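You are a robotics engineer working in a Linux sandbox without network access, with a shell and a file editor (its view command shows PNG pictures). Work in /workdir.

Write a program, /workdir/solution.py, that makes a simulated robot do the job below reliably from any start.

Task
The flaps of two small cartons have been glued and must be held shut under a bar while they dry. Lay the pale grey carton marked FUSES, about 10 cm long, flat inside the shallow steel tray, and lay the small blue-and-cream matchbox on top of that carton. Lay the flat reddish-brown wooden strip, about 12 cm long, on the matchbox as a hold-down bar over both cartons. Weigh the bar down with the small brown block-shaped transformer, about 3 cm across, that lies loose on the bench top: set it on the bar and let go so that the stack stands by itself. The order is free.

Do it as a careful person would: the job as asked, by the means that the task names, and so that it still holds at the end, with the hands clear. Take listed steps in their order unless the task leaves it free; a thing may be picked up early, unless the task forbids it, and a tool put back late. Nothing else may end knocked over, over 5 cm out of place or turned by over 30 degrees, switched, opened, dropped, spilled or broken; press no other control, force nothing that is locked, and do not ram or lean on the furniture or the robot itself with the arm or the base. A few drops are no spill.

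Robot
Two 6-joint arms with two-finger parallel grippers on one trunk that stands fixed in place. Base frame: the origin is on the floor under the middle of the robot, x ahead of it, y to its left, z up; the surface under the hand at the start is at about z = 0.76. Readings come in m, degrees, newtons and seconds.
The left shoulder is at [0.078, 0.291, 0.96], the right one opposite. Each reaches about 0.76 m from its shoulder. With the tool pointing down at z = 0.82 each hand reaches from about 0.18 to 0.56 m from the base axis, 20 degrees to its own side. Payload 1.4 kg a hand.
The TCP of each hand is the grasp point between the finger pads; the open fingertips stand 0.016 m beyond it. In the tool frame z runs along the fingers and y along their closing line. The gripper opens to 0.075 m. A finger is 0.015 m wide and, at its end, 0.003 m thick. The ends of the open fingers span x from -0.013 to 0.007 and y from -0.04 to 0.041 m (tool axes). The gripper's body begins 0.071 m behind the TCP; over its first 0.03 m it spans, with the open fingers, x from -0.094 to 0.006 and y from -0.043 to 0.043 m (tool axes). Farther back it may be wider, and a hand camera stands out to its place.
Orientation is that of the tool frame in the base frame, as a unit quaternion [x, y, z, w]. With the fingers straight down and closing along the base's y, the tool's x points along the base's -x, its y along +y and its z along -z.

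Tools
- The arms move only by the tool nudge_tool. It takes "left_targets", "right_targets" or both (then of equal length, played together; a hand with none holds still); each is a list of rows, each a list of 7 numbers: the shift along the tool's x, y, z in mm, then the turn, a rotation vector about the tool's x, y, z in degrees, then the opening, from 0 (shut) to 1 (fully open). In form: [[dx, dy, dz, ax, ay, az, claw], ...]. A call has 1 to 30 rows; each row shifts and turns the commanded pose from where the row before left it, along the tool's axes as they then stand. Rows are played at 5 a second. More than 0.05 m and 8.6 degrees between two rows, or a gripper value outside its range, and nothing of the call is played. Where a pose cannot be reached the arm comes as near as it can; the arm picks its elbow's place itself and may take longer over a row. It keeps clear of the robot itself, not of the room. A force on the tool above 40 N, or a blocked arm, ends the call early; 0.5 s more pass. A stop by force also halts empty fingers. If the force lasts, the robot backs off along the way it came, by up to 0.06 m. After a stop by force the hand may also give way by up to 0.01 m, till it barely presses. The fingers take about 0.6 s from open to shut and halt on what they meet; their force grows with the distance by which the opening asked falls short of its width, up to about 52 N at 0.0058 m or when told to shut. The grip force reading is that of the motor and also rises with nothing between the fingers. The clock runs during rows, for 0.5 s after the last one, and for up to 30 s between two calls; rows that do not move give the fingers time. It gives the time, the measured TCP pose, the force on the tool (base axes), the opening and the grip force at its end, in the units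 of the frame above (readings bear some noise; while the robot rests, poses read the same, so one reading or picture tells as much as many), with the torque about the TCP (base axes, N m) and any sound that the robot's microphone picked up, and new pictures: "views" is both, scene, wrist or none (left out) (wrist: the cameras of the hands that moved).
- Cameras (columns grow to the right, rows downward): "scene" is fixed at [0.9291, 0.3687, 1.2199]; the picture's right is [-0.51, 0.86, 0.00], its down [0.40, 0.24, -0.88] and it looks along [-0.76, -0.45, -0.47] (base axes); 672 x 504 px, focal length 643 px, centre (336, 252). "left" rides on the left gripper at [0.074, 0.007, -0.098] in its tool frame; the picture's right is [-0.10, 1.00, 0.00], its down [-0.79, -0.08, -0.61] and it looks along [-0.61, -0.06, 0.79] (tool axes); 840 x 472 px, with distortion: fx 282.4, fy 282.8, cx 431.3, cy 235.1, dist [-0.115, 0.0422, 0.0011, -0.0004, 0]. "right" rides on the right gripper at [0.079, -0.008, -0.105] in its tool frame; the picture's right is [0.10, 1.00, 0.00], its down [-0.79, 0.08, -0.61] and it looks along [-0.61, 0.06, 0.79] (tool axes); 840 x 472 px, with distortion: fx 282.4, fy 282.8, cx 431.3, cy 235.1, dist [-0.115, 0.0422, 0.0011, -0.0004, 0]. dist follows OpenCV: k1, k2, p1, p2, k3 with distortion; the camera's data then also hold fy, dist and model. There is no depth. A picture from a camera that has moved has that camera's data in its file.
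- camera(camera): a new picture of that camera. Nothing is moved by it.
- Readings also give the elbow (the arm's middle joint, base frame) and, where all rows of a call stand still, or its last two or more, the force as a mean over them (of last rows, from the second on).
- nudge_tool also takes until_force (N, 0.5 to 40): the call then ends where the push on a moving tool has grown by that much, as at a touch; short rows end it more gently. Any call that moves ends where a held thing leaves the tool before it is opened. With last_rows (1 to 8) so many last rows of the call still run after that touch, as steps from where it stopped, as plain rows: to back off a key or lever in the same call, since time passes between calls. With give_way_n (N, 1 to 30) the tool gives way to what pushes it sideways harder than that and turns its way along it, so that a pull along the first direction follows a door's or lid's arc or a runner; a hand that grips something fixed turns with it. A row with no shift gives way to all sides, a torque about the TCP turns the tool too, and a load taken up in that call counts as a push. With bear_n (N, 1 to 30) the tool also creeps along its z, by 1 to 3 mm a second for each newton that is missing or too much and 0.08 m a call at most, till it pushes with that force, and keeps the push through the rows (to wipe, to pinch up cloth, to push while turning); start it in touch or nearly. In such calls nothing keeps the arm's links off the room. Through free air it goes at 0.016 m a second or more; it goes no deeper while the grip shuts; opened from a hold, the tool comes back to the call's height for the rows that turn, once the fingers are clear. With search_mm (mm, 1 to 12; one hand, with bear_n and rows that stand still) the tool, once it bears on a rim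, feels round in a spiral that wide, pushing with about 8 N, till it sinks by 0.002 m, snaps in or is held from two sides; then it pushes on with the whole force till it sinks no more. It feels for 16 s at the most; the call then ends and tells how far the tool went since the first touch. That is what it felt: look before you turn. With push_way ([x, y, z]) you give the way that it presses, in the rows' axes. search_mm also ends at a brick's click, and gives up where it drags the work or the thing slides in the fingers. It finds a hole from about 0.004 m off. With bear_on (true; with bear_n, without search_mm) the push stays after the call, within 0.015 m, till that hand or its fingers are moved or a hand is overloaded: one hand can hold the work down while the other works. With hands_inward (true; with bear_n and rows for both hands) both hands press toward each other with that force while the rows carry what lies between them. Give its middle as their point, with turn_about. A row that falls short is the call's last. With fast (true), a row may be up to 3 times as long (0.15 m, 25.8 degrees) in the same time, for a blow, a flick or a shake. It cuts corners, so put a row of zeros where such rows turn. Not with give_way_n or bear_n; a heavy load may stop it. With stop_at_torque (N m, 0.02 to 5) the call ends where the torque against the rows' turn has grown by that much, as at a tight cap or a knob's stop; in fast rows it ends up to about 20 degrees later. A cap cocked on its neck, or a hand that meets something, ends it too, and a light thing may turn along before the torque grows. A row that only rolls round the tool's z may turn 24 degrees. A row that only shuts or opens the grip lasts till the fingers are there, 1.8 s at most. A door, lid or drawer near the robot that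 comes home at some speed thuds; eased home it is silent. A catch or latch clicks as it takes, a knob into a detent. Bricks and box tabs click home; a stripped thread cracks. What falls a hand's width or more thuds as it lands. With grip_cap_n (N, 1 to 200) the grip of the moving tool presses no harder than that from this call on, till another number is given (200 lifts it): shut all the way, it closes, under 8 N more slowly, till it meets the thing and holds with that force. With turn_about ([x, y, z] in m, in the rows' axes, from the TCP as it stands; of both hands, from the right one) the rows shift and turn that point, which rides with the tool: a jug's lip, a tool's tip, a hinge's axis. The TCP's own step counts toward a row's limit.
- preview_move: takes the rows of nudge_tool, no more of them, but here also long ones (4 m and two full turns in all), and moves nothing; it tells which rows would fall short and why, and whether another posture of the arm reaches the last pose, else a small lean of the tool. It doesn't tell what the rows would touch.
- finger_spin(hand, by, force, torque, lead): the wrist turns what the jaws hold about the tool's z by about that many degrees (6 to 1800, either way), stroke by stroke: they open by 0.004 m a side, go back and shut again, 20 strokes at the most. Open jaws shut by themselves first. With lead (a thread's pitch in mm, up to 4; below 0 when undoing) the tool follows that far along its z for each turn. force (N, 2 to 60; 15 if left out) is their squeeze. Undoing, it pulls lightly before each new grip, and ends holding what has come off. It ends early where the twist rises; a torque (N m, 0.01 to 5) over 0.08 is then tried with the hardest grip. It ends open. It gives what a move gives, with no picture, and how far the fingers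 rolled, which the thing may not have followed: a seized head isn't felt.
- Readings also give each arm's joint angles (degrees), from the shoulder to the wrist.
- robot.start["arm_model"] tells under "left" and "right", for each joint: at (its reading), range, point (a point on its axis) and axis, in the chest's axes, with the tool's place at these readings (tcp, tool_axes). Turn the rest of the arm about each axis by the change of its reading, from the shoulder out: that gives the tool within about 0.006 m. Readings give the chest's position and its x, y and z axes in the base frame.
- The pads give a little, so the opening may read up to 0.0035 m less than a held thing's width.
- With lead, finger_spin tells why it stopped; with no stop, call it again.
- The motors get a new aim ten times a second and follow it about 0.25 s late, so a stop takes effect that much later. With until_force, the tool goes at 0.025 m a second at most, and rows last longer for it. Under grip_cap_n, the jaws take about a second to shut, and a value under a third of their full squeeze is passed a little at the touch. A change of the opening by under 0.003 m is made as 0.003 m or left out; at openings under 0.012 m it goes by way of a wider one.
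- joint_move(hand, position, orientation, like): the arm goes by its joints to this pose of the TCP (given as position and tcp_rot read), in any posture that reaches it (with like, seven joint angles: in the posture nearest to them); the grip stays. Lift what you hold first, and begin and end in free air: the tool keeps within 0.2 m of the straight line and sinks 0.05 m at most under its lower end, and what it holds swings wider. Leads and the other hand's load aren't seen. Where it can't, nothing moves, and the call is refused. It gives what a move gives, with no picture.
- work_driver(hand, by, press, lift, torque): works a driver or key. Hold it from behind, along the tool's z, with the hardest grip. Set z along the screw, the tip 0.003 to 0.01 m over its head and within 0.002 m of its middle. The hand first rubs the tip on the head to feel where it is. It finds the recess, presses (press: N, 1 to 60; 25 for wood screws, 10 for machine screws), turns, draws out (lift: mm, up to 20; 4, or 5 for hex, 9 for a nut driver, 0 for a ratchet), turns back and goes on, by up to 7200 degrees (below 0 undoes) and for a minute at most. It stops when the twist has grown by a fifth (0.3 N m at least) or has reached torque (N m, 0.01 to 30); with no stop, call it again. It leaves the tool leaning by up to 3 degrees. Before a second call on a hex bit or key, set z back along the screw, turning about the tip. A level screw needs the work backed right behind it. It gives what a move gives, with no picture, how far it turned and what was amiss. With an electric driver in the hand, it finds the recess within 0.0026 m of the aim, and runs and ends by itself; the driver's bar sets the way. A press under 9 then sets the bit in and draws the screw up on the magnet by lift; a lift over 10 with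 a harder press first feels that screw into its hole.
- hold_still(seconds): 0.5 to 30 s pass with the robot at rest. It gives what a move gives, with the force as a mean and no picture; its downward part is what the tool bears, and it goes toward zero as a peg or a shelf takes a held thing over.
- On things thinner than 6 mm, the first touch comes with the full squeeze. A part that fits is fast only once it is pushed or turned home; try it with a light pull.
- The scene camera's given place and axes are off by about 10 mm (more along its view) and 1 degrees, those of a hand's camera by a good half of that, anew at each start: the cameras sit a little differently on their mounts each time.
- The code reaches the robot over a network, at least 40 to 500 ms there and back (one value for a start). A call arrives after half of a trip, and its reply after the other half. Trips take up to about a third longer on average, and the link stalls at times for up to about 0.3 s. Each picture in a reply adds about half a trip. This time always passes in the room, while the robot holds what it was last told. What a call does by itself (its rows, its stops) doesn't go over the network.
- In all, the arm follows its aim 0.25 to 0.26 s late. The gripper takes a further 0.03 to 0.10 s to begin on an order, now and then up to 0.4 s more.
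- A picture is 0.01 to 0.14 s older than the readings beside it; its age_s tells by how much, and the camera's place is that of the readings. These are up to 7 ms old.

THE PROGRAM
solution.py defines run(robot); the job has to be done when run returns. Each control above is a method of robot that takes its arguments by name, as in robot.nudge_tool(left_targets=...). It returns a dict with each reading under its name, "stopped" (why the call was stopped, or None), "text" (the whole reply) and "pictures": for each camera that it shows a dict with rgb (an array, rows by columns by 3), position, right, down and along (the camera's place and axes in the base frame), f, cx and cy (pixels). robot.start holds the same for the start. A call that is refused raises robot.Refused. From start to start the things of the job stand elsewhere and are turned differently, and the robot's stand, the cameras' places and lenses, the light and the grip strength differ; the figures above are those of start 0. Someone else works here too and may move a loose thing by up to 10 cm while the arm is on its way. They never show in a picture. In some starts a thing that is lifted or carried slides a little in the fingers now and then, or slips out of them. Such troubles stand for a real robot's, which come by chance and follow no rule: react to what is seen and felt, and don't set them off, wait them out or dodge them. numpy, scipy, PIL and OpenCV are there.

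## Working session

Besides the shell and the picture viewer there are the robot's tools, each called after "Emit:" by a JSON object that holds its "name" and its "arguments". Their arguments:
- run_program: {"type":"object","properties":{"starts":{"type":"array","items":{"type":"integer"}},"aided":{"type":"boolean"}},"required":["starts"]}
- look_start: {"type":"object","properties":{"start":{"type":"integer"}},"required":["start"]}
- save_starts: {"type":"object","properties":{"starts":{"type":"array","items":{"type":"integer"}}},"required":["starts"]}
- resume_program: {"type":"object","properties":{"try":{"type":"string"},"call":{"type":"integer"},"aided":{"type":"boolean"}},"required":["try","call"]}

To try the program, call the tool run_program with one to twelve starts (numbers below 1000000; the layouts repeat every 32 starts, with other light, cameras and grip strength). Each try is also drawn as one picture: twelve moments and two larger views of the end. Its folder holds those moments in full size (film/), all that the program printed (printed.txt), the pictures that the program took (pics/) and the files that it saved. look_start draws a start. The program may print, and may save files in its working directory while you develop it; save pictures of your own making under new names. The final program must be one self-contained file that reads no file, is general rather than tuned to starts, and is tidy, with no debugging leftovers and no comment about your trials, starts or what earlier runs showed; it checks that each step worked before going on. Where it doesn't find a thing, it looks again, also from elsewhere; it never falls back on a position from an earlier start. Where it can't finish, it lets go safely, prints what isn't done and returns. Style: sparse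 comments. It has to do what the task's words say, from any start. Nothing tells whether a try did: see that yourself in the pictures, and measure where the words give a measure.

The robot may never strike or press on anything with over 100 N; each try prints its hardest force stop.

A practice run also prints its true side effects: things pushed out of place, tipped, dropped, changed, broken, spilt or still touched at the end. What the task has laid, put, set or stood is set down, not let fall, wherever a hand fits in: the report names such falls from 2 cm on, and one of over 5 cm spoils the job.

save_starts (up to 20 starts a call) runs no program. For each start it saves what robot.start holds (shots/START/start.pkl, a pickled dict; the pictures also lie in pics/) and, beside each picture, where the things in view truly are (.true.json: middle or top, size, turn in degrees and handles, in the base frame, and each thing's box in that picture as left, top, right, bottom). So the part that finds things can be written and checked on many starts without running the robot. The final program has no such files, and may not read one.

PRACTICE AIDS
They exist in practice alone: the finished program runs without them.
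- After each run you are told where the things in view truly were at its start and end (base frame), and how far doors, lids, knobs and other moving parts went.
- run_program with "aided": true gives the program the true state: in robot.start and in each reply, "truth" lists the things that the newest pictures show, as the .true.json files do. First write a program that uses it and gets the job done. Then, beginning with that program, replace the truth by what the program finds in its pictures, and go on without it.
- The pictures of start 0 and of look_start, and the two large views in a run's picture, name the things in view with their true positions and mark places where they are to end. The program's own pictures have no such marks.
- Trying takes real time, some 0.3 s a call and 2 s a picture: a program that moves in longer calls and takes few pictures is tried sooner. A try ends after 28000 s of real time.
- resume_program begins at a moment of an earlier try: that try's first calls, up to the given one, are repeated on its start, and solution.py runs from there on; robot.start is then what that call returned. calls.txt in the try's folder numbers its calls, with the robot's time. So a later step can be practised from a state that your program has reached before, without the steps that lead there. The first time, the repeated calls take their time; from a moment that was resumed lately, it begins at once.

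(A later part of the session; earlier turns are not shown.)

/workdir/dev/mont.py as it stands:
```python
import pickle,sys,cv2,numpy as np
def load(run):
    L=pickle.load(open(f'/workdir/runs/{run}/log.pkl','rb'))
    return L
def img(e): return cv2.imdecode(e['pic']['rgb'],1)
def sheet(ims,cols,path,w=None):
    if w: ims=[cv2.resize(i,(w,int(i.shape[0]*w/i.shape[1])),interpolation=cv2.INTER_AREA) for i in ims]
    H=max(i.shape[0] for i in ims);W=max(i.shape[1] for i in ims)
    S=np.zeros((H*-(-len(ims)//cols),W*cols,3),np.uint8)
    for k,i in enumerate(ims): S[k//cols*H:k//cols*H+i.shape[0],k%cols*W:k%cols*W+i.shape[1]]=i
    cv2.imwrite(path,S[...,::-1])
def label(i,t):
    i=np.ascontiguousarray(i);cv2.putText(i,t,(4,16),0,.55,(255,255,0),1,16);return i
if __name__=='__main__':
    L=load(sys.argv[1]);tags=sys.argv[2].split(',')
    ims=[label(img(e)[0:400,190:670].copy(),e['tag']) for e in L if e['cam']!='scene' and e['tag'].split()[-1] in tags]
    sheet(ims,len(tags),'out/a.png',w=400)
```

```bash
cd /workdir; cat src/e_belief.py
```

```text
# ---------------------------------------------------------------- where things are

def spread_of(*sigmas):
    """A covariance from sigmas in mm and degrees."""
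    return np.diag((np.array(sigmas) * np.repeat([0.001, DEG], 3)) ** 2)


def level_spread(where, slide, height, tilt, spin):
    """A covariance in a pose's own axes from sigmas along and about the upright."""
    axes = np.kron(np.eye(2), where[:3, :3].T)
    return axes @ spread_of(slide, slide, height, tilt, tilt, spin) @ axes.T


class Belief:
    """A Kalman filter over frames, each given in its parent: hands, cameras and things."""

    def __init__(self, names):
        self.rows = {name: slice(6 * i, 6 * i + 6) for i, name in enumerate(names)}
        self.spread = np.zeros((6 * len(names),) * 2)
        self.parent, self.mean = {}, {}

    def place(self, name, parent, where, spread=None):
        self.parent[name], self.mean[name] = parent, where
        if spread is not None:
            self.spread[self.rows[name]] = self.spread[:, self.rows[name]] = 0
            self.loosen(name, spread)

    def copy(self):
        twin = Belief(self.rows)
        twin.spread, twin.parent, twin.mean = self.spread.copy(), dict(self.parent), dict(self.mean)
        return twin

    def loosen(self, name, spread):
        self.spread[self.rows[name], self.rows[name]] += spread

    def trace(self, name):
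        if name is None:
            return np.eye(4), np.zeros((6, len(self.spread)))
        where, slope = self.trace(self.parent[name])
        slope = step_change(self.mean[name]) @ slope
        if name in self.rows:
            slope[:, self.rows[name]] += np.eye(6)
        return where @ self.mean[name], slope

    def relate(self, name, frame=None):
        """A pose in some frame, and how it moves with the state."""
        (a, slope_a), (b, slope_b) = self.trace(frame), self.trace(name)
        where = inverse(a) @ b
        return where, slope_b - step_change(where) @ slope_a

    def at(self, name, frame=None):
        return self.relate(name, frame)[0]

    def doubt(self, name, frame=None):
        slope = self.relate(name, frame)[1]
        return slope @ self.spread @ slope.T + 1e-12 * np.eye(6)

    def attach(self, name, parent):
        self.mean[name], slope = self.relate(name, parent)
        self.parent[name] = parent
        change = np.eye(len(self.spread))
        change[self.rows[name]] = slope
        self.spread = change @ self.spread @ change.T

    def learn(self, name, frame, where, information, pull=np.zeros(6)):
        """Take in a measurement of a pose, given as information and pull about `where`."""
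        before, step = dict(self.mean), np.zeros(len(self.spread))
        for _ in range(3):
            now, slope = self.relate(name, frame)
            cross = self.spread @ slope.T
            gain = cross @ np.linalg.inv(np.eye(6) + information @ slope @ cross)
            step = gain @ (pull - information @ (step_between(where, now) - slope @ step))
            for key in before.keys() & self.rows.keys():
                self.mean[key] = stepped(before[key], step[self.rows[key]])
        self.spread -= gain @ information @ cross.T
        self.spread = (self.spread + self.spread.T) / 2

    def wander(self, name, share, spread):
        """Let a frame forget that share of its offset from its parent."""
        keep, rows = np.sqrt(1 - share), self.rows[name]
        self.mean[name] = stepped(np.eye(4), keep * step_between(np.eye(4), self.mean[name]))
        self.spread[rows] *= keep
        self.spread[:, rows] *= keep
        self.loosen(name, share * spread)


HAND_DOUBT = spread_of(6, 6, 5, 2.3, 2.3, 2.6)
MOUNT_DOUBT = spread_of(4, 4, 7, 0.6, 0.6, 0.6)
SCENE_DOUBT = spread_of(10, 10, 18, 1.0, 1.0, 1.0)
MODEL_DOUBT = spread_of(0.3, 0.3, 0.3, 0.3, 0.3, 0.3)
SEARCH_LOW, SEARCH_HIGH, SEARCH_STEP = np.array([0.12, -0.42]), np.array([0.78, 0.36]), 0.004
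MATCH, SURE = 1.2, 1.4
Sighting = collections.namedtuple("Sighting", "where information pull merit seen parts")


def search_grid(height):
    xs, ys = (np.arange(low, high, SEARCH_STEP) for low, high in zip(SEARCH_LOW, SEARCH_HIGH))
    return np.stack(np.meshgrid(xs, ys, [height], indexing="ij"), -1)[:, :, 0]


class World:
    """What the pictures have shown of the things, the hands and the cameras."""

    def __init__(self):
        self.belief = Belief(["scene camera", "left", "right", "left camera", "right camera", *STACK])
        self.shapes = {name: Shape(name) for name in STACK}
        self.chance = np.random.default_rng(0)
        self.finger_fits = collections.Counter()
        self.casts = collections.defaultdict(list)
        self.last_place = dict.fromkeys(STACK, WORK_MIDDLE)
        self.bare = np.zeros(search_grid(BENCH).shape[:2], np.float32)

    def __contains__(self, name):
        return name in self.belief.mean

    def __getitem__(self, name):
        return self.belief.at(name)

    def boxes(self, but=None):
        return [box for name in STACK if name in self and name != but for box in solids(name, self[name])]

    def borne_by(self, name):
        """The things that rest on this one, directly or not."""
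        direct = [other for other in STACK if self.belief.parent.get(other) == name]
        return direct + [upper for other in direct for upper in self.borne_by(other)]

    def lying(self, name):
        return upright(self[name], SIZES[name])

    def forget(self, name):
        if name in self:
            self.last_place[name] = self[name][:3, 3]
        for other in STACK:
            if self.belief.parent.get(other) == name:
                self.belief.attach(other, None)
        self.belief.mean.pop(name, None)
        self.belief.parent.pop(name, None)

    def held(self):
        return [name for name in STACK if self.belief.parent.get(name) in ("left", "right")]

    def follow(self, hand, reading):
        """Move a hand to its reading; the farther it went, the less is known of the reading's error."""
        if hand not in self:
            self.belief.place(hand, hand + " reading", np.eye(4), HAND_DOUBT)
        else:
            step = step_between(self.belief.mean[hand + " reading"], reading)
            way = np.linalg.norm(step[:3]) / 0.15 + np.linalg.norm(step[3:]) / 1.5
            self.belief.wander(hand, min(0.03 * min(20 * way, 1) + 0.45 * way ** 2, 0.6), HAND_DOUBT)
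        self.belief.place(hand + " reading", None, reading)

    def take_in(self, camera, picture, gap=None):
        """A picture made ready for matching, with the hand that carries the camera blanked out."""
        view = View(picture)
        view.frame = camera + " camera"
        if camera == "scene" and view.frame not in self:
            self.belief.place(view.frame, None, view.stated, SCENE_DOUBT)
        if camera != "scene":
            if view.frame not in self:
                self.belief.place(view.frame, camera, inverse(self[camera + " reading"]) @ view.stated, MOUNT_DOUBT)
            if not self.held() and self.finger_fits[camera] < 4:
                self.finger_fits[camera] += self.fit_fingers(view, camera, gap)
            hand, margin = self.belief.at(camera, view.frame), 2.5 if self.finger_fits[camera] else 14
            for rings in finger_points(gap, FINGER[:, 0]):
                for level in range(len(rings) - 1):
                    view.cover(carry(hand, rings[level:level + 2].reshape(-1, 3)), margin)
            view.cover(carry(hand, box_points((0.1, 0.13, 0.03), 1) + [-0.043, 0, -0.079]), margin)
        bench, share = view.bench_colour(self[view.frame])
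        self.casts[camera].append([*bench[1:], share ** 3 + 1e-9])
        casts = np.array(self.casts[camera])
        bench[1:] = np.average(casts[:, :2], 0, casts[:, 2])
        view.interpret(bench)
        return view

    def fit_fingers(self, view, hand, gap):
        """Find how the camera sits on its mount from the dark outline of the fingers."""
        edges = finger_edges(gap)
        where = expected = self.belief.at(hand, view.frame)
        spread = self.belief.doubt(hand, view.frame)
        shown, rim, points, _, _, normals, _ = edge_lines(view, edges, expected)
        clear = np.arctan2(points[:, 1], points[:, 2]) < 0.4
        outline, light = shown & rim & clear, view.colour[..., 0].copy()

        def contrast(poses):
            pixels, reach = view.project(carry(poses, edges[outline, 0])), 2.5 * normals[outline]
            return 2 * np.clip(look_up(light, pixels + reach) - look_up(light, pixels - reach), -0.2, 0.6).mean((1, 2))

        if not self.finger_fits[hand]:
            where = best_pose(contrast, expected, spread, self.chance)
        where, information, pull, agree = fit_edges(view, edges, where, expected, spread, lambda _: clear, dark=True)
        good = agree > 0.45 and contrast(where[None])[0] > 0.6
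        if good:
            self.belief.learn(hand, view.frame, where, information, pull)
        return int(good)

    def sight(self, view, name, expected, spread, tries=1200):
        """The best match of a thing near a pose in the camera's frame."""
        shape = self.shapes[name]
        boxes = [(box, np.array(size) + (0.005 if other in self.held() else 0.001))
                 for other in STACK if other != name and other in self
                 for box, size in solids(other, self.belief.at(other, view.frame))]

        def unhidden(points):
            return ~np.any([points[:, 2] < 0.03] + [behind(points, *box) for box in boxes], 0)

        edges, spots = (unhidden(carry(expected, samples[:, 0])) for samples in (shape.rough, shape.spots))
        if edges.sum() < 4:
            return None
        rate = shape.rater(view, edges, spots)
        where = best_pose(rate, expected, spread, self.chance, tries)
        where, information, pull, agree = fit_edges(view, shape.fine, where, expected, spread, unhidden,
                                                    shape.rounding, shape.bright_line)
        inside, outside, edge, _ = (float(part[0]) for part in rate(where[None], True))
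        shown, _, points, pixels, steps = edge_lines(view, shape.fine, where)[:5]
        length = np.linalg.norm(steps, axis=1) * shown
        seen = length @ (unhidden(points) * look_up(view.free, pixels)[:, 0]) / (length.sum() + 1e-9)
        soften = np.linalg.inv(np.eye(6) + information @ MODEL_DOUBT)
        return Sighting(where, soften @ information, soften @ pull, inside - 0.7 * outside + edge + agree, seen,
                        (inside, outside, edge, agree))

    def from_above(self, view, kind, grid):
        points = carry(inverse(self[view.frame]), grid.reshape(-1, 3)).reshape(grid.shape)
        return look_up(view.shares[kind] * view.free, view.project(points))[..., 0] * (points[..., 2] > 0.05)

    def bare_spots(self, name):
        """Places on the bench that were seen to be bare and have room for a thing and the fingers."""
        grid, reach = search_grid(BENCH), np.hypot(*SIZES[name][:2]) / 2
        room = cv2.distanceTransform(np.pad(blur(self.bare, 1.5) > 0.4, 1).astype(np.uint8), cv2.DIST_L2, 5)[1:-1, 1:-1]
        spots = grid[::4, ::4][room[::4, ::4] * SEARCH_STEP > reach + 0.01]
        apart = np.min([box_distance(spots, *box) for box in self.boxes(name)] + [np.ones(len(spots))], 0)
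        return spots[apart > reach + 0.02]

    def candidates(self, view, name, height, count):
        """Places at a height where a patch of the thing's colour and size shows."""
        grid = search_grid(height)
        plane = self.from_above(view, name, grid)
        radius = 0.3 * np.sqrt(SIZES[name][0] * SIZES[name][1]) / SEARCH_STEP
        patch = blur(plane, radius) - blur(plane, 2.2 * radius)
        peaks = (patch == cv2.dilate(patch, np.ones((7, 7)))) & (patch > 0.04)
        return grid[peaks][np.argsort(-patch[peaks])[:count]]

    def slack(self, name, amount):
        """How a thing may have moved, by about that many mm and degrees: in the jaws, or on what bears it."""
        hand = self.belief.parent[name]
        if name not in self.held():
            return level_spread(self[name], amount, 0.05, 0.05, amount)
        axes = np.kron(np.eye(2), self.belief.at(name, hand)[:3, :3].T)
        return axes @ spread_of(*amount * np.array([0.8, 0.15, 0.8, 0.3, 1.5, 0.3])) @ axes.T

    def track(self, view, names=STACK):
        """Match the known things; returns those that were found and those that should show but don't."""
        found, missing = [], []

        def apparent(name):
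            where = self.belief.at(name, view.frame)
            ahead = where[2, 3] > 0.04 and np.abs(where[:2, 3]).max() < 1.5 * where[2, 3]
            return ahead * view.focal[0] * np.sqrt(SIZES[name][0] * SIZES[name][1]) / np.linalg.norm(where[:3, 3])

        for name in sorted((n for n in names if n in self), key=lambda n: (n not in self.held(), -apparent(n))):
            if apparent(name) < 18:
                continue
            self.belief.loosen(name, self.slack(name, 1.0 if name in self.held() else 0.3))
            expected, spread = self.belief.at(name, view.frame), self.belief.doubt(name, view.frame)
            best = self.sight(view, name, expected, spread, 500)
            if best is None or best.seen < 0.25:
                continue
            wider = self.sight(view, name, expected, spread + self.slack(name, 8))
            if wider.merit > max(best.merit + 0.15, SURE) and wider.seen > 0.4:
                best = wider
                self.belief.loosen(name, self.slack(name, 8))
            if best.merit > MATCH:
                self.belief.learn(name, view.frame, best.where, best.information, best.pull)
                found.append(name)
            elif best.seen > 0.5:
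                missing.append(name)
        return found, missing

    def guesses(self, view, name, tumbled):
        """Where a thing might lie: what bears it, its pose, the spread of that, and how unlikely it is."""
        size = np.array(SIZES[name])
        stances = [(np.eye(3), size[2], 0.0)]
        if tumbled:
            stances += [(turn(0, np.pi / 2), size[1], 0.2)] + [(turn(1, np.pi / 2), size[0], 0.3)] * int(size[0] < 0.06)
        for rot, height, odd in stances:
            for spot in self.candidates(view, name, BENCH + height / 2, 5):
                where = pose(rot, spot)
                yield None, where, level_spread(where, 3 + 80 * size[0], 0.1, 0.1, 45), odd
                if tumbled and not odd:
                    yield None, raised(where, 0.01), level_spread(where, 3 + 80 * size[0], 8, 12, 45), 0.35
            for below in STACK[:-1] if tumbled else ():
                if below in self and below != name and below not in self.borne_by(name) + self.held():
                    where = pose(rot, [*self[below][:2, 3], top_of(below, self[below]) + height / 2])
                    yield below, where, level_spread(where, 200 * SIZES[below][0], 0.3, 0.3, 45), odd

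    def seek(self, views, name, tumbled=False):
        """Search the pictures for a thing whose place is unknown; the match has to hold in all that show it."""
        before, trials = self.belief, []
        last = self[name][:3, 3] if name in self else self.last_place[name]

        def weigh(view):
            seen = self.sight(view, name, self.belief.at(name, view.frame), self.belief.doubt(name, view.frame))
            if seen is None or seen.seen < 0.35:
                return 0.0
            if seen.merit > MATCH:
                self.belief.learn(name, view.frame, seen.where, seen.information, seen.pull)
            return max(seen.merit - SURE, -0.3) * min(1.0, 0.3 + seen.seen)

        for view in views:
            for below, where, spread, odd in list(self.guesses(view, name, tumbled)):
                self.belief = before.copy()
                self.belief.place(name, below, inverse(self.belief.at(below)) @ where, spread)
                evidence = weigh(view)
                if evidence > -0.1 and not self.clashes(name):
                    evidence += sum(weigh(other) for other in views if other is not view)
                    astray = max(np.linalg.norm((self[name][:3, 3] - last)[:2]) - 0.2, 0)
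                    trials.append((evidence - odd - 2 * astray, self.belief))
                self.belief = before
        evidence, best = max(trials, key=lambda trial: trial[0], default=(0.0, None))
        if evidence > 0.05:
            self.belief = best
        return evidence > 0.05

    def take_stock(self, views, tumbled):
        """Check all things against the pictures, and search for those that aren't where they were."""
        found, missing = (set().union(*lists) for lists in zip(*(self.track(view) for view in views)))
        wanted = [name for name in STACK if name not in self or name in missing - found - set(self.held())]
        for name in 2 * wanted:
            if name not in found and self.seek(views, name, tumbled):
                found.add(name)
        for name in set(wanted) - found:
            self.forget(name)
        for view in views:
            self.bare = np.maximum(self.bare, self.from_above(view, "bench", search_grid(BENCH)))
        return found

    def clashes(self, name):
        """Whether a thing would fill the same room as another."""
        points = np.concatenate([carry(box, box_points(size, 0.008)) for box, size in solids(name, self[name])])
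        spared = [name, *self.borne_by(name), *self.held()]
        return any((box_distance(points, *box) < -0.004).mean() > 0.1 for other in STACK
                   if other in self and other not in spared for box in solids(other, self[other]))

    def grip(self, name, hand):
        """The jaws have shut on a thing: it lies square and central between them."""
        self.belief.attach(name, hand)
        where = self.belief.mean[name]
        across = np.abs(where[1, :3]).argmax()
        square = Rotation.align_vectors([0, np.sign(where[1, across]), 0], where[:3, across])[0].as_matrix()
        self.belief.mean[name] = pose(square @ where[:3, :3], where[:3, 3] * [1, 0, 1])
        axes = np.kron(np.eye(2), self.belief.mean[name][:3, :3].T)
        self.belief.place(name, hand, self.belief.mean[name], axes @ spread_of(2.5, 0.7, 2.5, 1.5, 3, 1.5) @ axes.T)

    def release(self, name, below):
        """The jaws have opened: the thing lies level on another one or on the bench."""
        where = self[name]
        frame, size = self.lying(name)
        floor = top_of(below, self[below]) if below else BENCH
        level = pose(turn(2, heading(frame)), [*where[:2, 3], floor + size[2] / 2]) @ inverse(frame) @ where
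        self.belief.place(name, below, inverse(self.belief.at(below)) @ level, level_spread(level, 3, 0.3, 0.3, 3))
```

```bash
cd /workdir; cat src/f_job.py; cat dev/hook.py; cat dev/base.py; cat dev/t_job0.py
```

```text
# ---------------------------------------------------------------- the job

ANY_TURN = (np.arange(0, 360, 20) * DEG, np.zeros(18))
BOTH_REACH = np.array([0.42, -0.03, BENCH])


def under(name):
    return STACK[STACK.index(name) - 1]


class Job:
    """Builds the stack from the bottom up, and mends whatever goes wrong on the way."""

    def __init__(self, robot):
        self.rig, self.world = Rig(robot), World()
        self.failures = collections.Counter()
        self.arm = self.rig.arms[0]
        self.width, self.handled, self.searches = 0.0, False, 0

    # looking

    def view(self):
        picture = self.rig.picture(self.arm.name)
        self.world.follow(self.arm.name, self.arm.read)
        return self.world.take_in(self.arm.name, picture, self.arm.gap)

    def scene(self):
        return self.world.take_in("scene", self.rig.picture("scene"))

    def look(self, *needed):
        """Update from the hand's camera; one of the needed things has to show where it should."""
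        self.check_grip()
        found, missing = self.world.track(self.view())
        if set(needed) & set(missing) and not set(needed) & set(found):
            raise Upset(f"the {needed[0]} is not where it was")
        return bool(set(needed) & set(found))

    def survey(self, arm, point, height):
        """Look at a place from above, and at the whole bench with the fixed camera."""
        self.use(arm)
        way = unit((point - arm.base) * [1, 1, 0])
        place = [*(point - 0.6 * height * way)[:2], BENCH + height]
        self.travel(pose(tool_axes(np.arctan2(way[1], way[0]), 5 * DEG), place))
        return self.world.take_stock([self.scene(), self.view()], self.handled)

    def search(self, name):
        """Look for a thing from a place not tried lately."""
        if self.searches == 6:
            raise Unfinished(f"the {name} was not found")
        point = self.world.last_place[name] + [[0, 0, 0], [0, 0, 0], [0.05, 0.13, 0], [-0.12, -0.1, 0],
                                               [0.1, -0.08, 0], [-0.1, 0.05, 0]][self.searches]
        arm = self.arm if self.world.held() else self.rig.arms[(self.searches + int(point[1] < -0.12)) % 2]
        height = 0.24 if self.searches < 2 else 0.17
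        self.searches += 1
        self.survey(arm, np.clip(point, [0.3, -0.2, 0], [0.65, 0.2, 1]), height)
        if name in self.world:
            self.searches = 0

    # moving

    def use(self, arm):
        """Work with this arm, the other one parked."""
        for other in self.rig.arms:
            if other is not arm:
                other.park()
        self.arm = arm
        self.world.follow(arm.name, arm.read)

    def hand(self):
        """Where the working hand truly is."""
        self.world.follow(self.arm.name, self.arm.read)
        return self.world[self.arm.name]

    def aim(self, tcp, stiff=0.05):
        """The reading at which the working hand truly has this pose."""
        return self.arm.within_reach(tcp @ inverse(self.world.belief.mean[self.arm.name]), stiff)

    def travel(self, tcp):
        balls, held = hand_balls(self.arm.claw * FULL_GAP if not self.world.held() else self.arm.gap), None
        for held in self.world.held():
            points = carry(self.world.belief.mean[held], box_points(SIZES[held]))
            balls = np.vstack([balls, np.c_[points, np.zeros(len(points))]])
        self.arm.go(*route(self.arm, self.aim(tcp, 0.1), balls, self.world.boxes(held)))

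    def line_up(self, target, height, needed):
        """Come to rest that high over the target, as the hand's camera sees it."""
        self.travel(raised(target(), height + 0.035))
        seen = self.look(*needed)
        for attempt in range(4):
            self.arm.arrive(self.aim(raised(target(), height)), again=attempt > 0)
            seen |= self.look(*needed)
            off = np.linalg.norm((self.hand() - target())[:2, 3])
            spin = abs(step_between(self.hand(), target())[5])
            if off < 0.002 + 0.0005 * attempt and spin < (2 + attempt) * DEG:
                break
        if off > 0.006 or (needed and not seen):
            raise Upset("the hand could not be lined up")

    def lower(self, target, beyond, leeway):
        self.arm.descend(self.aim(target), beyond)
        if (self.hand() - target)[2, 3] > leeway:
            raise Upset("the hand met something on its way down")

    def rise(self, height):
        start = self.arm.read
        self.arm.go(self.arm.above(start, 0.01), self.arm.above(start, 0.022), self.arm.above(start, height), step=0.012)

    def check_grip(self):
        for name in self.world.held():
            if abs(self.arm.gap - self.width) > 0.005:
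                self.world.forget(name)
                raise Upset(f"the {name} slipped out")

    # the state of the stack

    def seat(self, name):
        """Where a thing belongs: on the middle of the one below, along the carton or the bar."""
        below = under(name)
        along = self.world.lying("carton" if name == "strip" else below)[0]
        height = top_of(below, self.world[below]) + self.world.lying(name)[1][2] / 2
        return pose(turn(2, heading(along)), [*self.world[below][:2, 3], height])

    def flat(self, name):
        size = self.world.lying(name)[1]
        return size[2] == min(size) or name == "transformer"

    def seated(self, name):
        if name not in self.world or under(name) not in self.world:
            return False
        frame, size = self.world.lying(name)
        off = inverse(self.seat(name)) @ frame
        if abs(off[2, 3]) > 0.004 or off[2, 2] < np.cos(5 * DEG) or not self.flat(name):
            return False
        if name == "carton":
            return bool(np.all(np.abs(carry(off, box_points(size, 1))[:, :2]) < np.array(SIZES["tray"][:2]) / 2 + 0.001))
        return np.linalg.norm(off[:2, 3]) < (0.012 if self.world.borne_by(name) else 0.008)

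    def next_thing(self):
        return next((name for name in STACK[1:] if name in self.world.held() or not self.seated(name)), None)

    def lying_over(self, name, frame, size, margin):
        """The highest of the things not yet stacked that reach over this box."""
        column = raised(frame, size[2] / 2 + 0.05), (size[0] + margin, size[1] + margin, 0.106)
        over = [other for other in STACK[STACK.index(self.next_thing()):] if other != name and other in self.world
                and (box_distance(carry(self.world[other], box_points(SIZES[other], 0.006)), *column) < 0).any()]
        return max(over, key=lambda other: self.world[other][2, 3], default=None)

    def in_the_way(self, name):
        size = self.world.lying(name)[1]
        return self.lying_over(name, raised(self.seat(name), -size[2]), size, 0.004)

    def destinations(self, name):
        """Where to put a thing, best first: its seat if that is ready, else bare places on the bench."""
        if name == self.next_thing() and under(name) in self.world and self.flat(name) and not self.in_the_way(name):
            yield under(name), lambda: self.seat(name), twists(name)
        spots = self.world.bare_spots(name) + [0, 0, self.world.lying(name)[1][2] / 2]
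        costs = np.linalg.norm(spots - BOTH_REACH, axis=1)
        costs += 0.3 * (np.linalg.norm((spots - self.world[name][:3, 3])[:, :2], axis=1) < 0.04)
        for spot in spots[np.argsort(costs)[:60:6]]:
            yield None, lambda spot=spot: pose(pos=spot), ANY_TURN

    # picking and placing

    def plan(self, name):
        boxes = self.world.boxes(name)
        options = grasps(self.rig.arms, *self.world.lying(name), boxes)
        for option in options:
            option["cost"] += min(self.failures[name], 4) * self.world.chance.random()
        for _, spot, turns in self.destinations(name):
            grasp = best_grasp(options, name, spot(), boxes, turns)
            if grasp:
                return grasp
        raise Unfinished(f"the {name} is out of reach")

    def take(self, name):
        grasp = self.plan(name)
        if not self.world.finger_fits[grasp["arm"].name]:
            self.survey(grasp["arm"], WORK_MIDDLE, 0.2)
            self.world.finger_fits[self.arm.name] += 1
            return
        self.use(grasp["arm"])
        self.arm.claw, self.width = grasp["gap"] / FULL_GAP, grasp["width"]
        depth = min(self.world.lying(name)[1][2], GRIP_DEPTH)

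        def target():
            return self.world.lying(name)[0] @ inverse(grasp["holds"])

        self.world.belief.loosen(name, self.world.slack(name, 2))
        self.line_up(target, depth + 0.01, [name])
        self.handled = True
        self.lower(target(), 0.0, 0.005)
        self.look(name)
        self.arm.set_gap(0, grip_cap_n=GRIP_FORCE)
        self.hand()
        self.world.grip(name, self.arm.name)
        self.check_grip()
        self.rise(0.03)
        self.look()

    def put(self, name):
        def holds():
            return inverse(self.world[self.arm.name]) @ self.world.lying(name)[0]

        for below, spot, turns in self.destinations(name):
            grasp = dict(arm=self.arm, holds=holds(), width=self.width)
            angle, cost = set_down(grasp, name, spot(), self.world.boxes(name), turns)
            if np.isfinite(cost):
                break
        else:
            raise Unfinished(f"there is no place to set the {name} down")

        def target():
            return spot() @ pose(turn(2, angle)) @ inverse(holds())

        self.line_up(target, 0.026 if below == "tray" else 0.011, STACK[:STACK.index(name)][::-1] if below else [])
        self.lower(target(), 0.014, 0.008)
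        self.let_go(name, below)
        self.look(name)

    def let_go(self, name, below):
        self.check_grip()
        self.arm.relax()
        self.hand()
        self.world.release(name, below)
        self.arm.set_gap(self.width + 2 * JAW_ROOM)
        self.rise(0.06)

    def recover(self):
        """Let go of all but a good hold, draw back and look at everything."""
        try:
            self.check_grip()
        except Upset:
            pass
        if not self.world.held() and self.arm.claw < 0.1:
            self.arm.set_gap(self.width + 2 * JAW_ROOM)
        if not self.arm.parked:
            self.rise(0.03 if self.world.held() else max(0.03, 0.89 - self.arm.read[2, 3]))
        self.world.take_stock([self.scene(), self.view()], self.handled)

    def advance(self):
        """Do the next step; True once the stack has been seen to stand with the hands away."""
        name = self.next_thing()
        unknown = [other for other in STACK[:STACK.index(name or STACK[-1]) + 1] if other not in self.world]
        if unknown:
            self.search(unknown[0])
        elif self.world.held():
            self.put(self.world.held()[0])
        elif name:
            name = self.in_the_way(name) or name
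            self.take(self.lying_over(name, *self.world.lying(name), -0.004) or name)
        else:
            found = self.survey(self.arm, self.world["tray"][:3, 3], 0.17)
            self.arm.park()
            return STACK[-1] in found and self.next_thing() is None
        return False

    def work(self):
        upset = False
        for _ in range(60):
            try:
                if upset:
                    self.recover()
                upset = False
                if self.advance():
                    return
            except (Upset, self.rig.robot.Refused) as reason:
                print("Trying again:", reason)
                self.failures[self.next_thing()] += 1
                upset = True
                if max(self.failures.values()) > 10:
                    break
        raise Unfinished("too many attempts failed")

    def give_up(self):
        """Set down whatever is held right where it is, and fold the arms."""
        for name in self.world.held():
            drop = self.world[name][2, 3] - BENCH
            self.arm.descend(raised(self.arm.read, -drop))
            self.let_go(name, None)
        self.arm.park()


def run(robot):
    job = Job(robot)
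    try:
        job.work()
    except Unfinished as reason:
        first = job.next_thing() or STACK[-1]
        print(f"Not done: {reason}. Not stacked: {', '.join(STACK[STACK.index(first):])}.")
        try:
            job.give_up()
        except (Upset, robot.Refused) as trouble:
            print("Could not clear the hand:", trouble)
    else:
        print("Done: the carton, matchbox, strip and transformer stand stacked in the tray.")


# ==== development hooks
import pickle,functools,time,traceback
np.set_printoptions(precision=1,suppress=True,linewidth=200)
_plain_run=run
def run(robot):
    out=open('o.txt','w',buffering=1);LOG=[];P=functools.partial(print,file=out);J=[];TR={}
    TN={'fuse box':'carton','parts tray':'tray','matchbox':'matchbox','wooden offcut':'strip','small transformer':'transformer'}
    def hook(cls,fn,after=None,before=None):
        old=getattr(cls,fn)
        def new(self,*a,**k):
            if before: before(self,*a,**k)
            r=old(self,*a,**k)
            if after: after(self,r,*a,**k)
            return r
        setattr(cls,fn,new)
    hook(Job,'__init__',lambda s,r,*a:J.append(s))
    T=lambda:'%.0fs #%d'%(J[0].rig.state['time_s'],N[0]);N=[0];cur={}
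    def called(s,r,c,**k):
        N[0]+=1
        if r.get('stopped') or 'out of reach' in r['text'] or 'sound' in r['text']: P('   !!',T(),r.get('stopped'),[l for l in r['text'].split('\n') if 'out of reach' in l or 'sound' in l])
        for t in r.get('truth',[]):
            if t['name'] in TN: n=TN[t['name']];TR[n]=(pose(turn(2,(t['yaw']+(0 if n in('tray','strip') else 90))*DEG),t['centre']),t.get('tilt',0))
    hook(Rig,'call',called)
    def taken(s,v,cam,pic,gap=None):
        cur.clear();cur.update(cam=cam,pic=dict(pic,rgb=cv2.imencode('.png',pic['rgb'])[1]),gap=gap,read=J[0].arm.read,tag=T()+' '+TAG[0],T=dict(TR),belief=s.belief.copy(),casts=[*s.casts[cam]],fits=dict(s.finger_fits));LOG.append(dict(cur));v.log=LOG[-1]
    TAG=['start'];hook(World,'take_in',taken);S={}
    hook(World,'sight',lambda s,r,v,n,*a:S.setdefault(n,[]).append(r))
    def tracked(s,r,v,*a):
        o=''
        for n,l in S.items():
            l=[x for x in l if x]
            if l and (len(l)>1 or n in s.held()): o+=' %s%s %s v%.1f'%(n[:5],'+' if n in r[0] else '-' if n in r[1] else '?','/'.join('%.2f'%x.merit for x in l),l[0].seen)
        P('   ',len(LOG)-1,v.frame[0],o);v.log['after']=s.belief.copy();v.log['found']=r
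    hook(World,'track',tracked,lambda *a:S.clear())
    def sought(s,r,vs,n,*a):
        P('   seek',n,r,*([s[n][:3,3]*1e3,'up',s[n][2,:3],'on',s.belief.parent[n]] if r else []),'best',sorted([round(x.merit,2) for x in S.get(n,[]) if x and x.seen>.35])[::-1][:7],'true',TR[n][0][:3,3]*1e3 if n in TR else '')
        for v in vs: v.log['after']=s.belief.copy()
    hook(World,'seek',sought,lambda *a:S.clear())
    def stage(fn):
        def b(s,*a): TAG[0]=fn+' '+(a[0] if a and isinstance(a[0],str) else '');P(T(),TAG[0])
        hook(Job,fn,None,b)
    for fn in('take','put','recover','search','survey','give_up'): stage(fn)
    def planned(s,g,n):
        t=s.world.lying(n)[0]@inverse(g['holds']);P('   plan',g['arm'].name,'lean %.0f'%(np.arcsin(t[2,0])/DEG),'width',g['width'],'gap %.3f cost %.1f'%(g['gap'],g['cost']))
    hook(Job,'plan',planned)
    hook(Job,'line_up',lambda s,r,t,h,n:P('   lined',(s.hand()-raised(t(),h))[:3,3]*1e3,step_between(t(),s.hand())[3:]/DEG,'E',step_between(np.eye(4),s.world.belief.mean[s.arm.name])*np.repeat([1e3,1/DEG],3)))
    hook(Arm,'descend',lambda s,r,t,b=0:P('   down',T(),r,(s.read-t)[:3,3]*1e3))
    def looked(s,r,*a):
        for n in s.world.held(): P('      holds',s.world.belief.mean[n][:3,3]*1e3,'tilt %.1f'%(np.arccos(min(1,s.world.lying(n)[0][2,2]))/DEG),'gap',s.arm.gap)
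    hook(Job,'look',looked)
    def placed(s,r,n):
        if under(n) in s.world and n in s.world: P('   placed',s.seated(n),(s.world[n]-s.seat(n))[:3,3]*1e3,'twist %.0f'%(wrap(heading(s.world.lying(n)[0])-heading(s.seat(n)),np.pi)/DEG),*(['true',(TR[n][0]-TR[under(n)][0])[:3,3]*1e3] if n in TR and under(n) in TR else []))
    hook(Job,'put',placed)
    hook(Upset,'__init__',None,lambda s,m:P('   UPSET',T(),m))
    try: _plain_run(robot)
    except Exception: P(traceback.format_exc());raise
    finally: P(T(),'end');pickle.dump([{k:(vars(v) if isinstance(v,Belief) else v) for k,v in e.items()} for e in LOG],open('log.pkl','wb'))
import sys,glob,pickle,time,os
sys.path.insert(0,'/workdir/dev')
for _f in sorted(glob.glob('/workdir/src/*.py')):
    exec(compile(open(_f).read(),_f,'exec'))
from mont import load,img,sheet,label
np.set_printoptions(precision=1,suppress=True,linewidth=170)
def pic_of(e): return dict(e['pic'],rgb=img(e))
def start_entries(s):
    d=pickle.load(open(f'/workdir/shots/{s}/start.pkl','rb'));o=[]
    for c in('scene','left','right'):
        a='left' if c=='scene' else c
        o.append(dict(cam=c,pic=d['pictures'][c],read=pose(Rotation.from_quat(d[a+'_tcp_rot']).as_matrix(),d[a+'_position']),gap=d[a+'_finger_gap']))
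    return o
def draw_edges(im,view,edges,where,col,k=1,rounding=0,only=None):
    shown,rim,pts,px,st,nm,J=edge_lines(view,edges,where,rounding)
    if only=='rim': shown=shown&rim
    for p,s in zip(px[shown],st[shown]):
        cv2.line(im,tuple((((p-s*.7+.5)*k-.5)*16).astype(int)),tuple((((p+s*.7+.5)*k-.5)*16).astype(int)),col,1,16,4)
from truecam import *
class Stop(BaseException): pass
class Fake:
    Refused=type('Refused',(Exception,),{})
    def __init__(s,k): s.start=pickle.load(open(f'/workdir/shots/{k}/start.pkl','rb'))
for k in range(20):
    f=Fake(k);j=Job(f);W=j.world;t=time.time();T=entries(f'shot{k}')[0]['T']
    W.follow('left',j.arm.read)
    W.take_stock([W.take_in('scene',f.start['pictures']['scene']),W.take_in('left',f.start['pictures']['left'],j.arm.gap)],False);t1=time.time()
    g=j.plan('carton')
    print(k,[(n[:3],int(np.linalg.norm(W[n][:2,3]-T[n][0][:2,3])*1e3),int(abs(wrap(heading(W[n])-heading(T[n][0]),np.pi))/DEG)) if n in W else None for n in STACK],'%.1f %.1f'%(t1-t,time.time()-t1),[len(W.bare_spots(n)) for n in STACK[1:]],j.next_thing(),j.in_the_way('carton'),g['arm'].name)
```

```bash
cd /workdir; export OMP_NUM_THREADS=1 OPENBLAS_NUM_THREADS=1; cat dev/truecam.py dev/mont.py; cd dev; python t_job0.py
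```

```text
# fit the true camera of every logged picture against the true things; cache in out/cams.pkl
from base import *
import json,multiprocessing as mp
cv2.setNumThreads(1)
TN={'fuse box':'carton','parts tray':'tray','matchbox':'matchbox','wooden offcut':'strip','small transformer':'transformer'}
SH={n:Shape(n) for n in STACK}
def truth_poses(tr):
    return {TN[t['name']]:(pose(turn(2,(t['yaw']+(0 if TN[t['name']] in('tray','strip') else 90))*DEG),t['centre']),t.get('tilt',0)) for t in tr if t['name'] in TN}
def entries(run):
    if run.startswith('shot'):
        s=int(run[4:]);o=start_entries(s);T={}
        for e in o: T.update(truth_poses(json.load(open(f'/workdir/shots/{s}/pics/000_{e["cam"]}.true.json'))['things']))
        return [dict(e,tag='start',held=None,T=T) for e in o]
    o=[];T={}
    for e in load(run):
        T=dict(T,**truth_poses(e['truth']));o.append(dict(e,T=T))
    return o
def view_of(e): return View(e['pic'] if e['pic']['rgb'].ndim==3 else pic_of(e))
def cover_hand(v,hand,gap,margin=2.5):
    for f in finger_points(gap,FINGER[:,0]):
        for a in range(len(f)-1): v.cover(carry(hand,f[a:a+2].reshape(-1,3)),margin)
    v.cover(carry(hand,box_points((.1,.13,.03),1)+[-.043,0,-.078]),margin)
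RUNS=[f'shot{s}' for s in range(20)]+[r[14:] for r in sorted(glob.glob('/workdir/runs/00[36]_*'))]
def fit_mount(B,v,cam,gap,rng,first):
    E=finger_edges(gap);W=B.at(cam,cam+' camera');S=B.doubt(cam,cam+' camera');w=W
    if first:
        sh,rim,pts,px,st,nm,J=edge_lines(v,E,W);k=sh&rim&(px[:,1]<350);L=v.colour[...,0].copy()
        def rate(P):
            uv=v.project(carry(P,E[k,0]));return 2*np.clip(look_up(L,uv+2.5*nm[k])-look_up(L,uv-2.5*nm[k]),-.2,.6)[...,0].mean(1)
        w=best_pose(rate,W,S,rng)
    w,I,p,ag=fit_edges(v,E,w,W,S,lambda p:v.project(p)[:,1]<350,dark=True)
    if ag>.45: B.learn(cam,cam+' camera',w,I,p)
    return ag
def work(run):
    es=entries(run);rng=np.random.default_rng(0);out=[]
    B=Belief(['scene camera','left','right','left camera','right camera',*STACK]);last={};done={}
    for e in es:
        c=e['cam']
        if c=='scene' or e['held'] or (done.get(c,0)>=4): continue
        if e['tag'].split()[-1] not in('start','survey','hover','parked'): continue
        v=view_of(e)
        if c+' camera' not in B.mean:
            B.place(c+' read',None,e['read']);B.place(c,c+' read',np.eye(4),spread_of(6,6,6,3,3,3));B.place(c+' camera',c,inverse(e['read'])@v.stated,spread_of(4,4,7,.6,.6,.6))
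        done[c]=done.get(c,0)+(fit_mount(B,v,c,e['gap'],rng,not done.get(c))>.45)
    for e in es:
        c=e['cam'];v=view_of(e);cam=c+' camera'
        if c=='scene':
            if cam not in B.mean: B.place(cam,None,v.stated,spread_of(10,10,18,1,1,1))
        else:
            B.place(c+' read',None,e['read'])
            d=step_between(last.get(c,e['read']),e['read']);m=min(1,np.linalg.norm(d[:3])/.15+np.linalg.norm(d[3:])/1.5)
            B.loosen(c,spread_of(*[1+5*m]*3,*[.5+2*m]*3));last[c]=e['read']
            cover_hand(v,B.at(c,cam),e['gap'])
        T={n:w for n,(w,tilt) in e['T'].items()}
        for n,w in T.items(): B.place(n,None,w,spread_of(.4,.4,.4,.2,.2,.4))
        if e['held'] and c!='scene': v.cover(carry(inverse(B.at(cam))@T[e['held']],box_points(np.array(SIZES[e['held']])+.008,1)),4)
        bench,share=v.bench_colour(B.at(cam));v.interpret(bench);res={}
        for n in ['strip','carton','matchbox','transformer','tray']:
            if n not in T or n==e['held'] or e['T'][n][1]>1: continue
            W=B.at(n,cam);S=B.doubt(n,cam);sh=SH[n]
            if W[2,3]<.05 or np.abs(W[:2,3]/W[2,3]).max()>1.8: continue
            boxes=[b for o in T if o!=n for b in solids(o,B.at(o,cam))]
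            us=lambda p:~np.any([behind(p,b,np.array(s)+.001) for b,s in boxes]+[np.zeros(len(p),bool)],0)
            ke,ks=us(carry(W,sh.rough[:,0])),us(carry(W,sh.spots[:,0]))
            if ke.sum()<6: continue
            rate=sh.rater(v,ke,ks)
            if rate(W[None],True)[3][0]<.4: continue
            w=best_pose(rate,W,S,rng,600)
            w,I,p,ag=fit_edges(v,sh.fine,w,W,S,us,sh.rounding,sh.bright_line)
            parts=[float(x[0]) for x in rate(w[None],True)];res[n]=(ag,*parts)
            if ag>.4 and parts[2]>.25: B.learn(n,cam,w,I,p)
        out.append(dict(cam=B.at(cam),E=B.mean.get(c),mount=B.mean[cam],bench=bench,share=share,res=res,doubt=np.sqrt(np.diag(B.doubt(cam if c=='scene' else c)))))
    return out
if __name__=='__main__':
    with mp.Pool(2) as P: R=dict(zip(RUNS,P.map(work,RUNS,1)))
    pickle.dump(R,open('/workdir/out/cams.pkl','wb'))
    for n in STACK:
        for sc in(0,1):
            a=np.array([o['res'][n] for r in R for o in R[r] if n in o['res'] and (o['E'] is None)==sc])
            print(n,'scene' if sc else 'wrist',len(a),*[f'{k} '+str((np.percentile(a[:,i],[5,25,50])*100).astype(int)) for i,k in enumerate(['agree','in','out','edge'])])
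import pickle,sys,cv2,numpy as np
def load(run):
    L=pickle.load(open(f'/workdir/runs/{run}/log.pkl','rb'))
    return L
def img(e): return cv2.imdecode(e['pic']['rgb'],1)
def sheet(ims,cols,path,w=None):
    if w: ims=[cv2.resize(i,(w,int(i.shape[0]*w/i.shape[1])),interpolation=cv2.INTER_AREA) for i in ims]
    H=max(i.shape[0] for i in ims);W=max(i.shape[1] for i in ims)
    S=np.zeros((H*-(-len(ims)//cols),W*cols,3),np.uint8)
    for k,i in enumerate(ims): S[k//cols*H:k//cols*H+i.shape[0],k%cols*W:k%cols*W+i.shape[1]]=i
    cv2.imwrite(path,S[...,::-1])
def label(i,t):
    i=np.ascontiguousarray(i);cv2.putText(i,t,(4,16),0,.55,(255,255,0),1,16);return i
if __name__=='__main__':
    L=load(sys.argv[1]);tags=sys.argv[2].split(',')
    ims=[label(img(e)[0:400,190:670].copy(),e['tag']) for e in L if e['cam']!='scene' and e['tag'].split()[-1] in tags]
    sheet(ims,len(tags),'out/a.png',w=400)
0 [('tra', 20, 2), ('car', 26, 1), ('mat', 23, 2), ('str', 70, 1), ('tra', 17, 0)] 2.4 0.0 [22, 228, 24, 345] carton None left
1 [('tra', 12, 0), ('car', 13, 0), ('mat', 11, 1), ('str', 11, 0), ('tra', 12, 2)] 2.6 0.0 [35, 195, 26, 313] carton None right
2 [('tra', 30, 1), ('car', 29, 1), ('mat', 30, 1), ('str', 28, 1), ('tra', 34, 3)] 2.8 0.0 [156, 388, 150, 498] carton None left
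3 [('tra', 17, 1), ('car', 24, 1), ('mat', 15, 0), ('str', 16, 1), ('tra', 18, 0)] 2.7 0.0 [17, 184, 10, 281] carton None right
4 [('tra', 2, 0), ('car', 3, 0), ('mat', 3, 0), ('str', 23, 0), ('tra', 1, 1)] 2.7 0.0 [41, 190, 33, 289] carton None right
5 [('tra', 14, 0), ('car', 17, 0), ('mat', 15, 1), ('str', 10, 0), ('tra', 8, 0)] 2.4 0.0 [54, 207, 49, 330] carton None right
6 [('tra', 18, 0), ('car', 19, 0), ('mat', 20, 0), ('str', 17, 0), ('tra', 19, 0)] 2.3 0.0 [152, 416, 143, 541] carton None left
7 [('tra', 5, 0), ('car', 6, 0), ('mat', 5, 0), ('str', 6, 0), ('tra', 5, 3)] 2.5 0.0 [98, 382, 88, 530] carton None right
8 [('tra', 6, 0), ('car', 7, 0), ('mat', 11, 0), ('str', 3, 1), ('tra', 6, 2)] 2.4 0.0 [75, 307, 66, 426] carton None right
9 [('tra', 11, 1), ('car', 12, 0), ('mat', 12, 1), ('str', 14, 0), ('tra', 10, 2)] 2.2 0.0 [82, 294, 70, 423] carton None right
10 [('tra', 15, 1), ('car', 7, 0), ('mat', 19, 1), ('str', 10, 0), ('tra', 15, 0)] 2.3 0.0 [31, 183, 28, 281] carton None left
11 [('tra', 27, 0), ('car', 19, 0), ('mat', 20, 0), ('str', 54, 1), ('tra', 29, 4)] 2.6 0.0 [57, 336, 51, 477] carton None right
12 [('tra', 36, 2), ('car', 36, 1), ('mat', 36, 1), ('str', 34, 1), ('tra', 30, 2)] 2.4 0.0 [115, 358, 109, 524] carton None right
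13 [('tra', 15, 0), ('car', 18, 0), ('mat', 20, 0), ('str', 12, 0), ('tra', 13, 2)] 2.7 0.0 [28, 242, 25, 351] carton None right
14 [('tra', 17, 0), ('car', 24, 1), ('mat', 22, 0), ('str', 18, 1), ('tra', 15, 0)] 2.7 0.0 [70, 326, 63, 478] carton None left
15 [('tra', 15, 0), ('car', 20, 1), ('mat', 18, 0), ('str', 65, 2), ('tra', 17, 0)] 2.5 0.0 [33, 210, 20, 315] carton None left
16 [('tra', 27, 1), ('car', 39, 2), ('mat', 20, 2), ('str', 25, 2), ('tra', 14, 3)] 2.6 0.0 [5, 142, 2, 260] carton None right
17 [('tra', 5, 0), ('car', 2, 0), ('mat', 4, 0), ('str', 4, 0), ('tra', 7, 1)] 2.9 0.0 [101, 384, 90, 564] carton None left
18 [('tra', 7, 0), ('car', 7, 0), ('mat', 7, 1), ('str', 7, 0), ('tra', 7, 0)] 2.4 0.0 [28, 218, 26, 331] carton None right
19 [('tra', 28, 1), ('car', 35, 0), ('mat', 34, 1), ('str', 29, 1), ('tra', 27, 2)] 2.7 0.0 [70, 240, 66, 342] carton None right
```

Emit:
{"name": "run_program", "arguments": {"starts": [1,2,3], "aided": true}}

```text
start 1: the program ran to its end; ended at 385 s after 189 calls; force stops 0; side effects: none; picture: runs/009_start1/film.png
truly, at the start (base frame, m): fuse box middle [0.417, -0.192, 0.775], turned 145.0 degrees; parts tray middle [0.572, -0.053, 0.77], turned -29.0 degrees; matchbox middle [0.313, -0.069, 0.767], turned -166.0 degrees; wooden offcut middle [0.397, -0.005, 0.766], turned 47.0 degrees; small transformer middle [0.629, 0.064, 0.769], turned 45.0 degrees; AA battery middle [0.557, -0.221, 0.767], turned 130.0 degrees; AA battery middle [0.577, -0.2, 0.767], turned 138.0 degrees; dusting brush middle [0.606, -0.37, 0.766], turned 115.0 degrees; black test button middle [0.672, -0.244, 0.78], slid to -0.0 (shut 0.0, open 0.001); sprung battery contact middle [0.684, -0.178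, 0.785], slid to -0.0 (shut 0.0, open 0.004); battery checker middle [0.679, -0.212, 0.775], turned -143.0 degrees; anode lead middle [0.529, -0.557, 0.897]; opened television middle [0.494, -0.647, 0.926], turned 78.0 degrees; yoke harness middle [0.517, -0.612, 0.867]
truly, at the end (base frame, m): fuse box middle [0.575, -0.053, 0.779], turned 61.0 degrees; parts tray middle [0.572, -0.054, 0.77], turned -29.0 degrees; matchbox middle [0.58, -0.051, 0.801], turned -122.0 degrees; wooden offcut middle [0.581, -0.052, 0.814], turned -30.0 degrees; small transformer middle [0.629, 0.064, 0.769], turned 45.0 degrees
truly, parts that move: black test button slides from 0 (shut) to 1 (open) mm: -0 at the start, -0 to -0 on the way, -0 at the end; sprung battery contact slides from 0 (shut) to 4 (open) mm: -0 at the start, -0 to -0 on the way, -0 at the end; tester switch turns from -10 (shut) to 10 (open) degrees: -10 at the start, -10 to -10 on the way, -10 at the end
Trying again: the tray is not where it was
Trying again: the matchbox is not where it was
Trying again: the right arm stopped: stopped in row 8 (right hand): the held thing left the tool; the commanded pose is now the measured one
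Trying again: the strip slipped out
Trying again: the strip slipped out
Not done: the matchbox was not found. Not stacked: matchbox, strip, transformer.

start 2: the program ran to its end; ended at 267 s after 151 calls; force stops 0; side effects: none; picture: runs/009_start2/film.png
truly, at the start (base frame, m): fuse box middle [0.287, -0.076, 0.775], turned 49.0 degrees; parts tray middle [0.425, 0.064, 0.77], turned 26.0 degrees; matchbox middle [0.361, -0.036, 0.767], turned -147.0 degrees; wooden offcut middle [0.534, 0.187, 0.766], turned -42.0 degrees; small transformer middle [0.594, 0.099, 0.769], turned 45.0 degrees; AA battery middle [0.521, -0.186, 0.767], turned 130.0 degrees; AA battery middle [0.542, -0.164, 0.767], turned 138.0 degrees; sprung battery contact middle [0.649, -0.143, 0.785], slid to -0.0 (shut 0.0, open 0.004); black test button middle [0.636, -0.209, 0.78], slid to -0.0 (shut 0.0, open 0.001); battery checker middle [0.643, -0.177, 0.775], turned -143.0 degrees; dusting brush middle [0.57, -0.335, 0.766], turned 115.0 degrees
truly, at the end (base frame, m): fuse box middle [0.427, 0.067, 0.779], turned 117.0 degrees; parts tray middle [0.424, 0.066, 0.77], turned 26.0 degrees; matchbox middle [0.435, 0.06, 0.801], turned -60.0 degrees; wooden offcut middle [0.435, 0.061, 0.814], turned 27.0 degrees; small transformer middle [0.431, 0.058, 0.829], turned 116.0 degrees
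truly, parts that move: sprung battery contact slides from 0 (shut) to 4 (open) mm: -0 at the start, -0 to -0 on the way, -0 at the end; black test button slides from 0 (shut) to 1 (open) mm: -0 at the start, -0 to -0 on the way, -0 at the end; tester switch turns from -10 (shut) to 10 (open) degrees: -10 at the start, -10 to -10 on the way, -10 at the end
Trying again: the carton is not where it was
Trying again: the hand met something on its way down
Done: the carton, matchbox, strip and transformer stand stacked in the tray.

start 3: the program ran to its end; ended at 295 s after 178 calls; force stops 0; side effects: none; picture: runs/009_start3/film.png
truly, at the start (base frame, m): fuse box middle [0.275, -0.211, 0.775], turned -102.0 degrees; parts tray middle [0.444, -0.017, 0.77], turned 99.0 degrees; matchbox middle [0.317, 0.031, 0.767], turned -143.0 degrees; wooden offcut middle [0.451, 0.164, 0.766], turned -44.0 degrees; small transformer middle [0.559, 0.134, 0.769], turned 45.0 degrees; AA battery middle [0.486, -0.15, 0.767], turned 130.0 degrees; AA battery middle [0.507, -0.129, 0.767], turned 138.0 degrees; dusting brush middle [0.535, -0.3, 0.766], turned 115.0 degrees; battery checker middle [0.608, -0.142, 0.775], turned -143.0 degrees; anode lead middle [0.458, -0.486, 0.897]; opened television middle [0.423, -0.576, 0.926], turned 78.0 degrees; yoke harness middle [0.446, -0.541, 0.867]; solder reel middle [0.679, -0.296, 0.773], turned 5.0 degrees
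truly, at the end (base frame, m): fuse box middle [0.45, -0.011, 0.779], turned -170.0 degrees; parts tray middle [0.445, -0.017, 0.77], turned 99.0 degrees; matchbox middle [0.461, -0.026, 0.801], turned -170.0 degrees; wooden offcut middle [0.459, -0.021, 0.814], turned -81.0 degrees; small transformer middle [0.459, -0.019, 0.829], turned 9.0 degrees
truly, parts that move: sprung battery contact slides from 0 (shut) to 4 (open) mm: -0 at the start, -0 to -0 on the way, -0 at the end; tester switch turns from -10 (shut) to 10 (open) degrees: -10 at the start, -10 to -10 on the way, -10 at the end; black test button slides from 0 (shut) to 1 (open) mm: -0 at the start, -0 to -0 on the way, -0 at the end
Trying again: the right arm stopped: stopped in row 7 (right hand): the held thing left the tool; the commanded pose is now the measured one
Trying again: the hand met something on its way down
Trying again: the transformer is not where it was
Done: the carton, matchbox, strip and transformer stand stacked in the tray.
```

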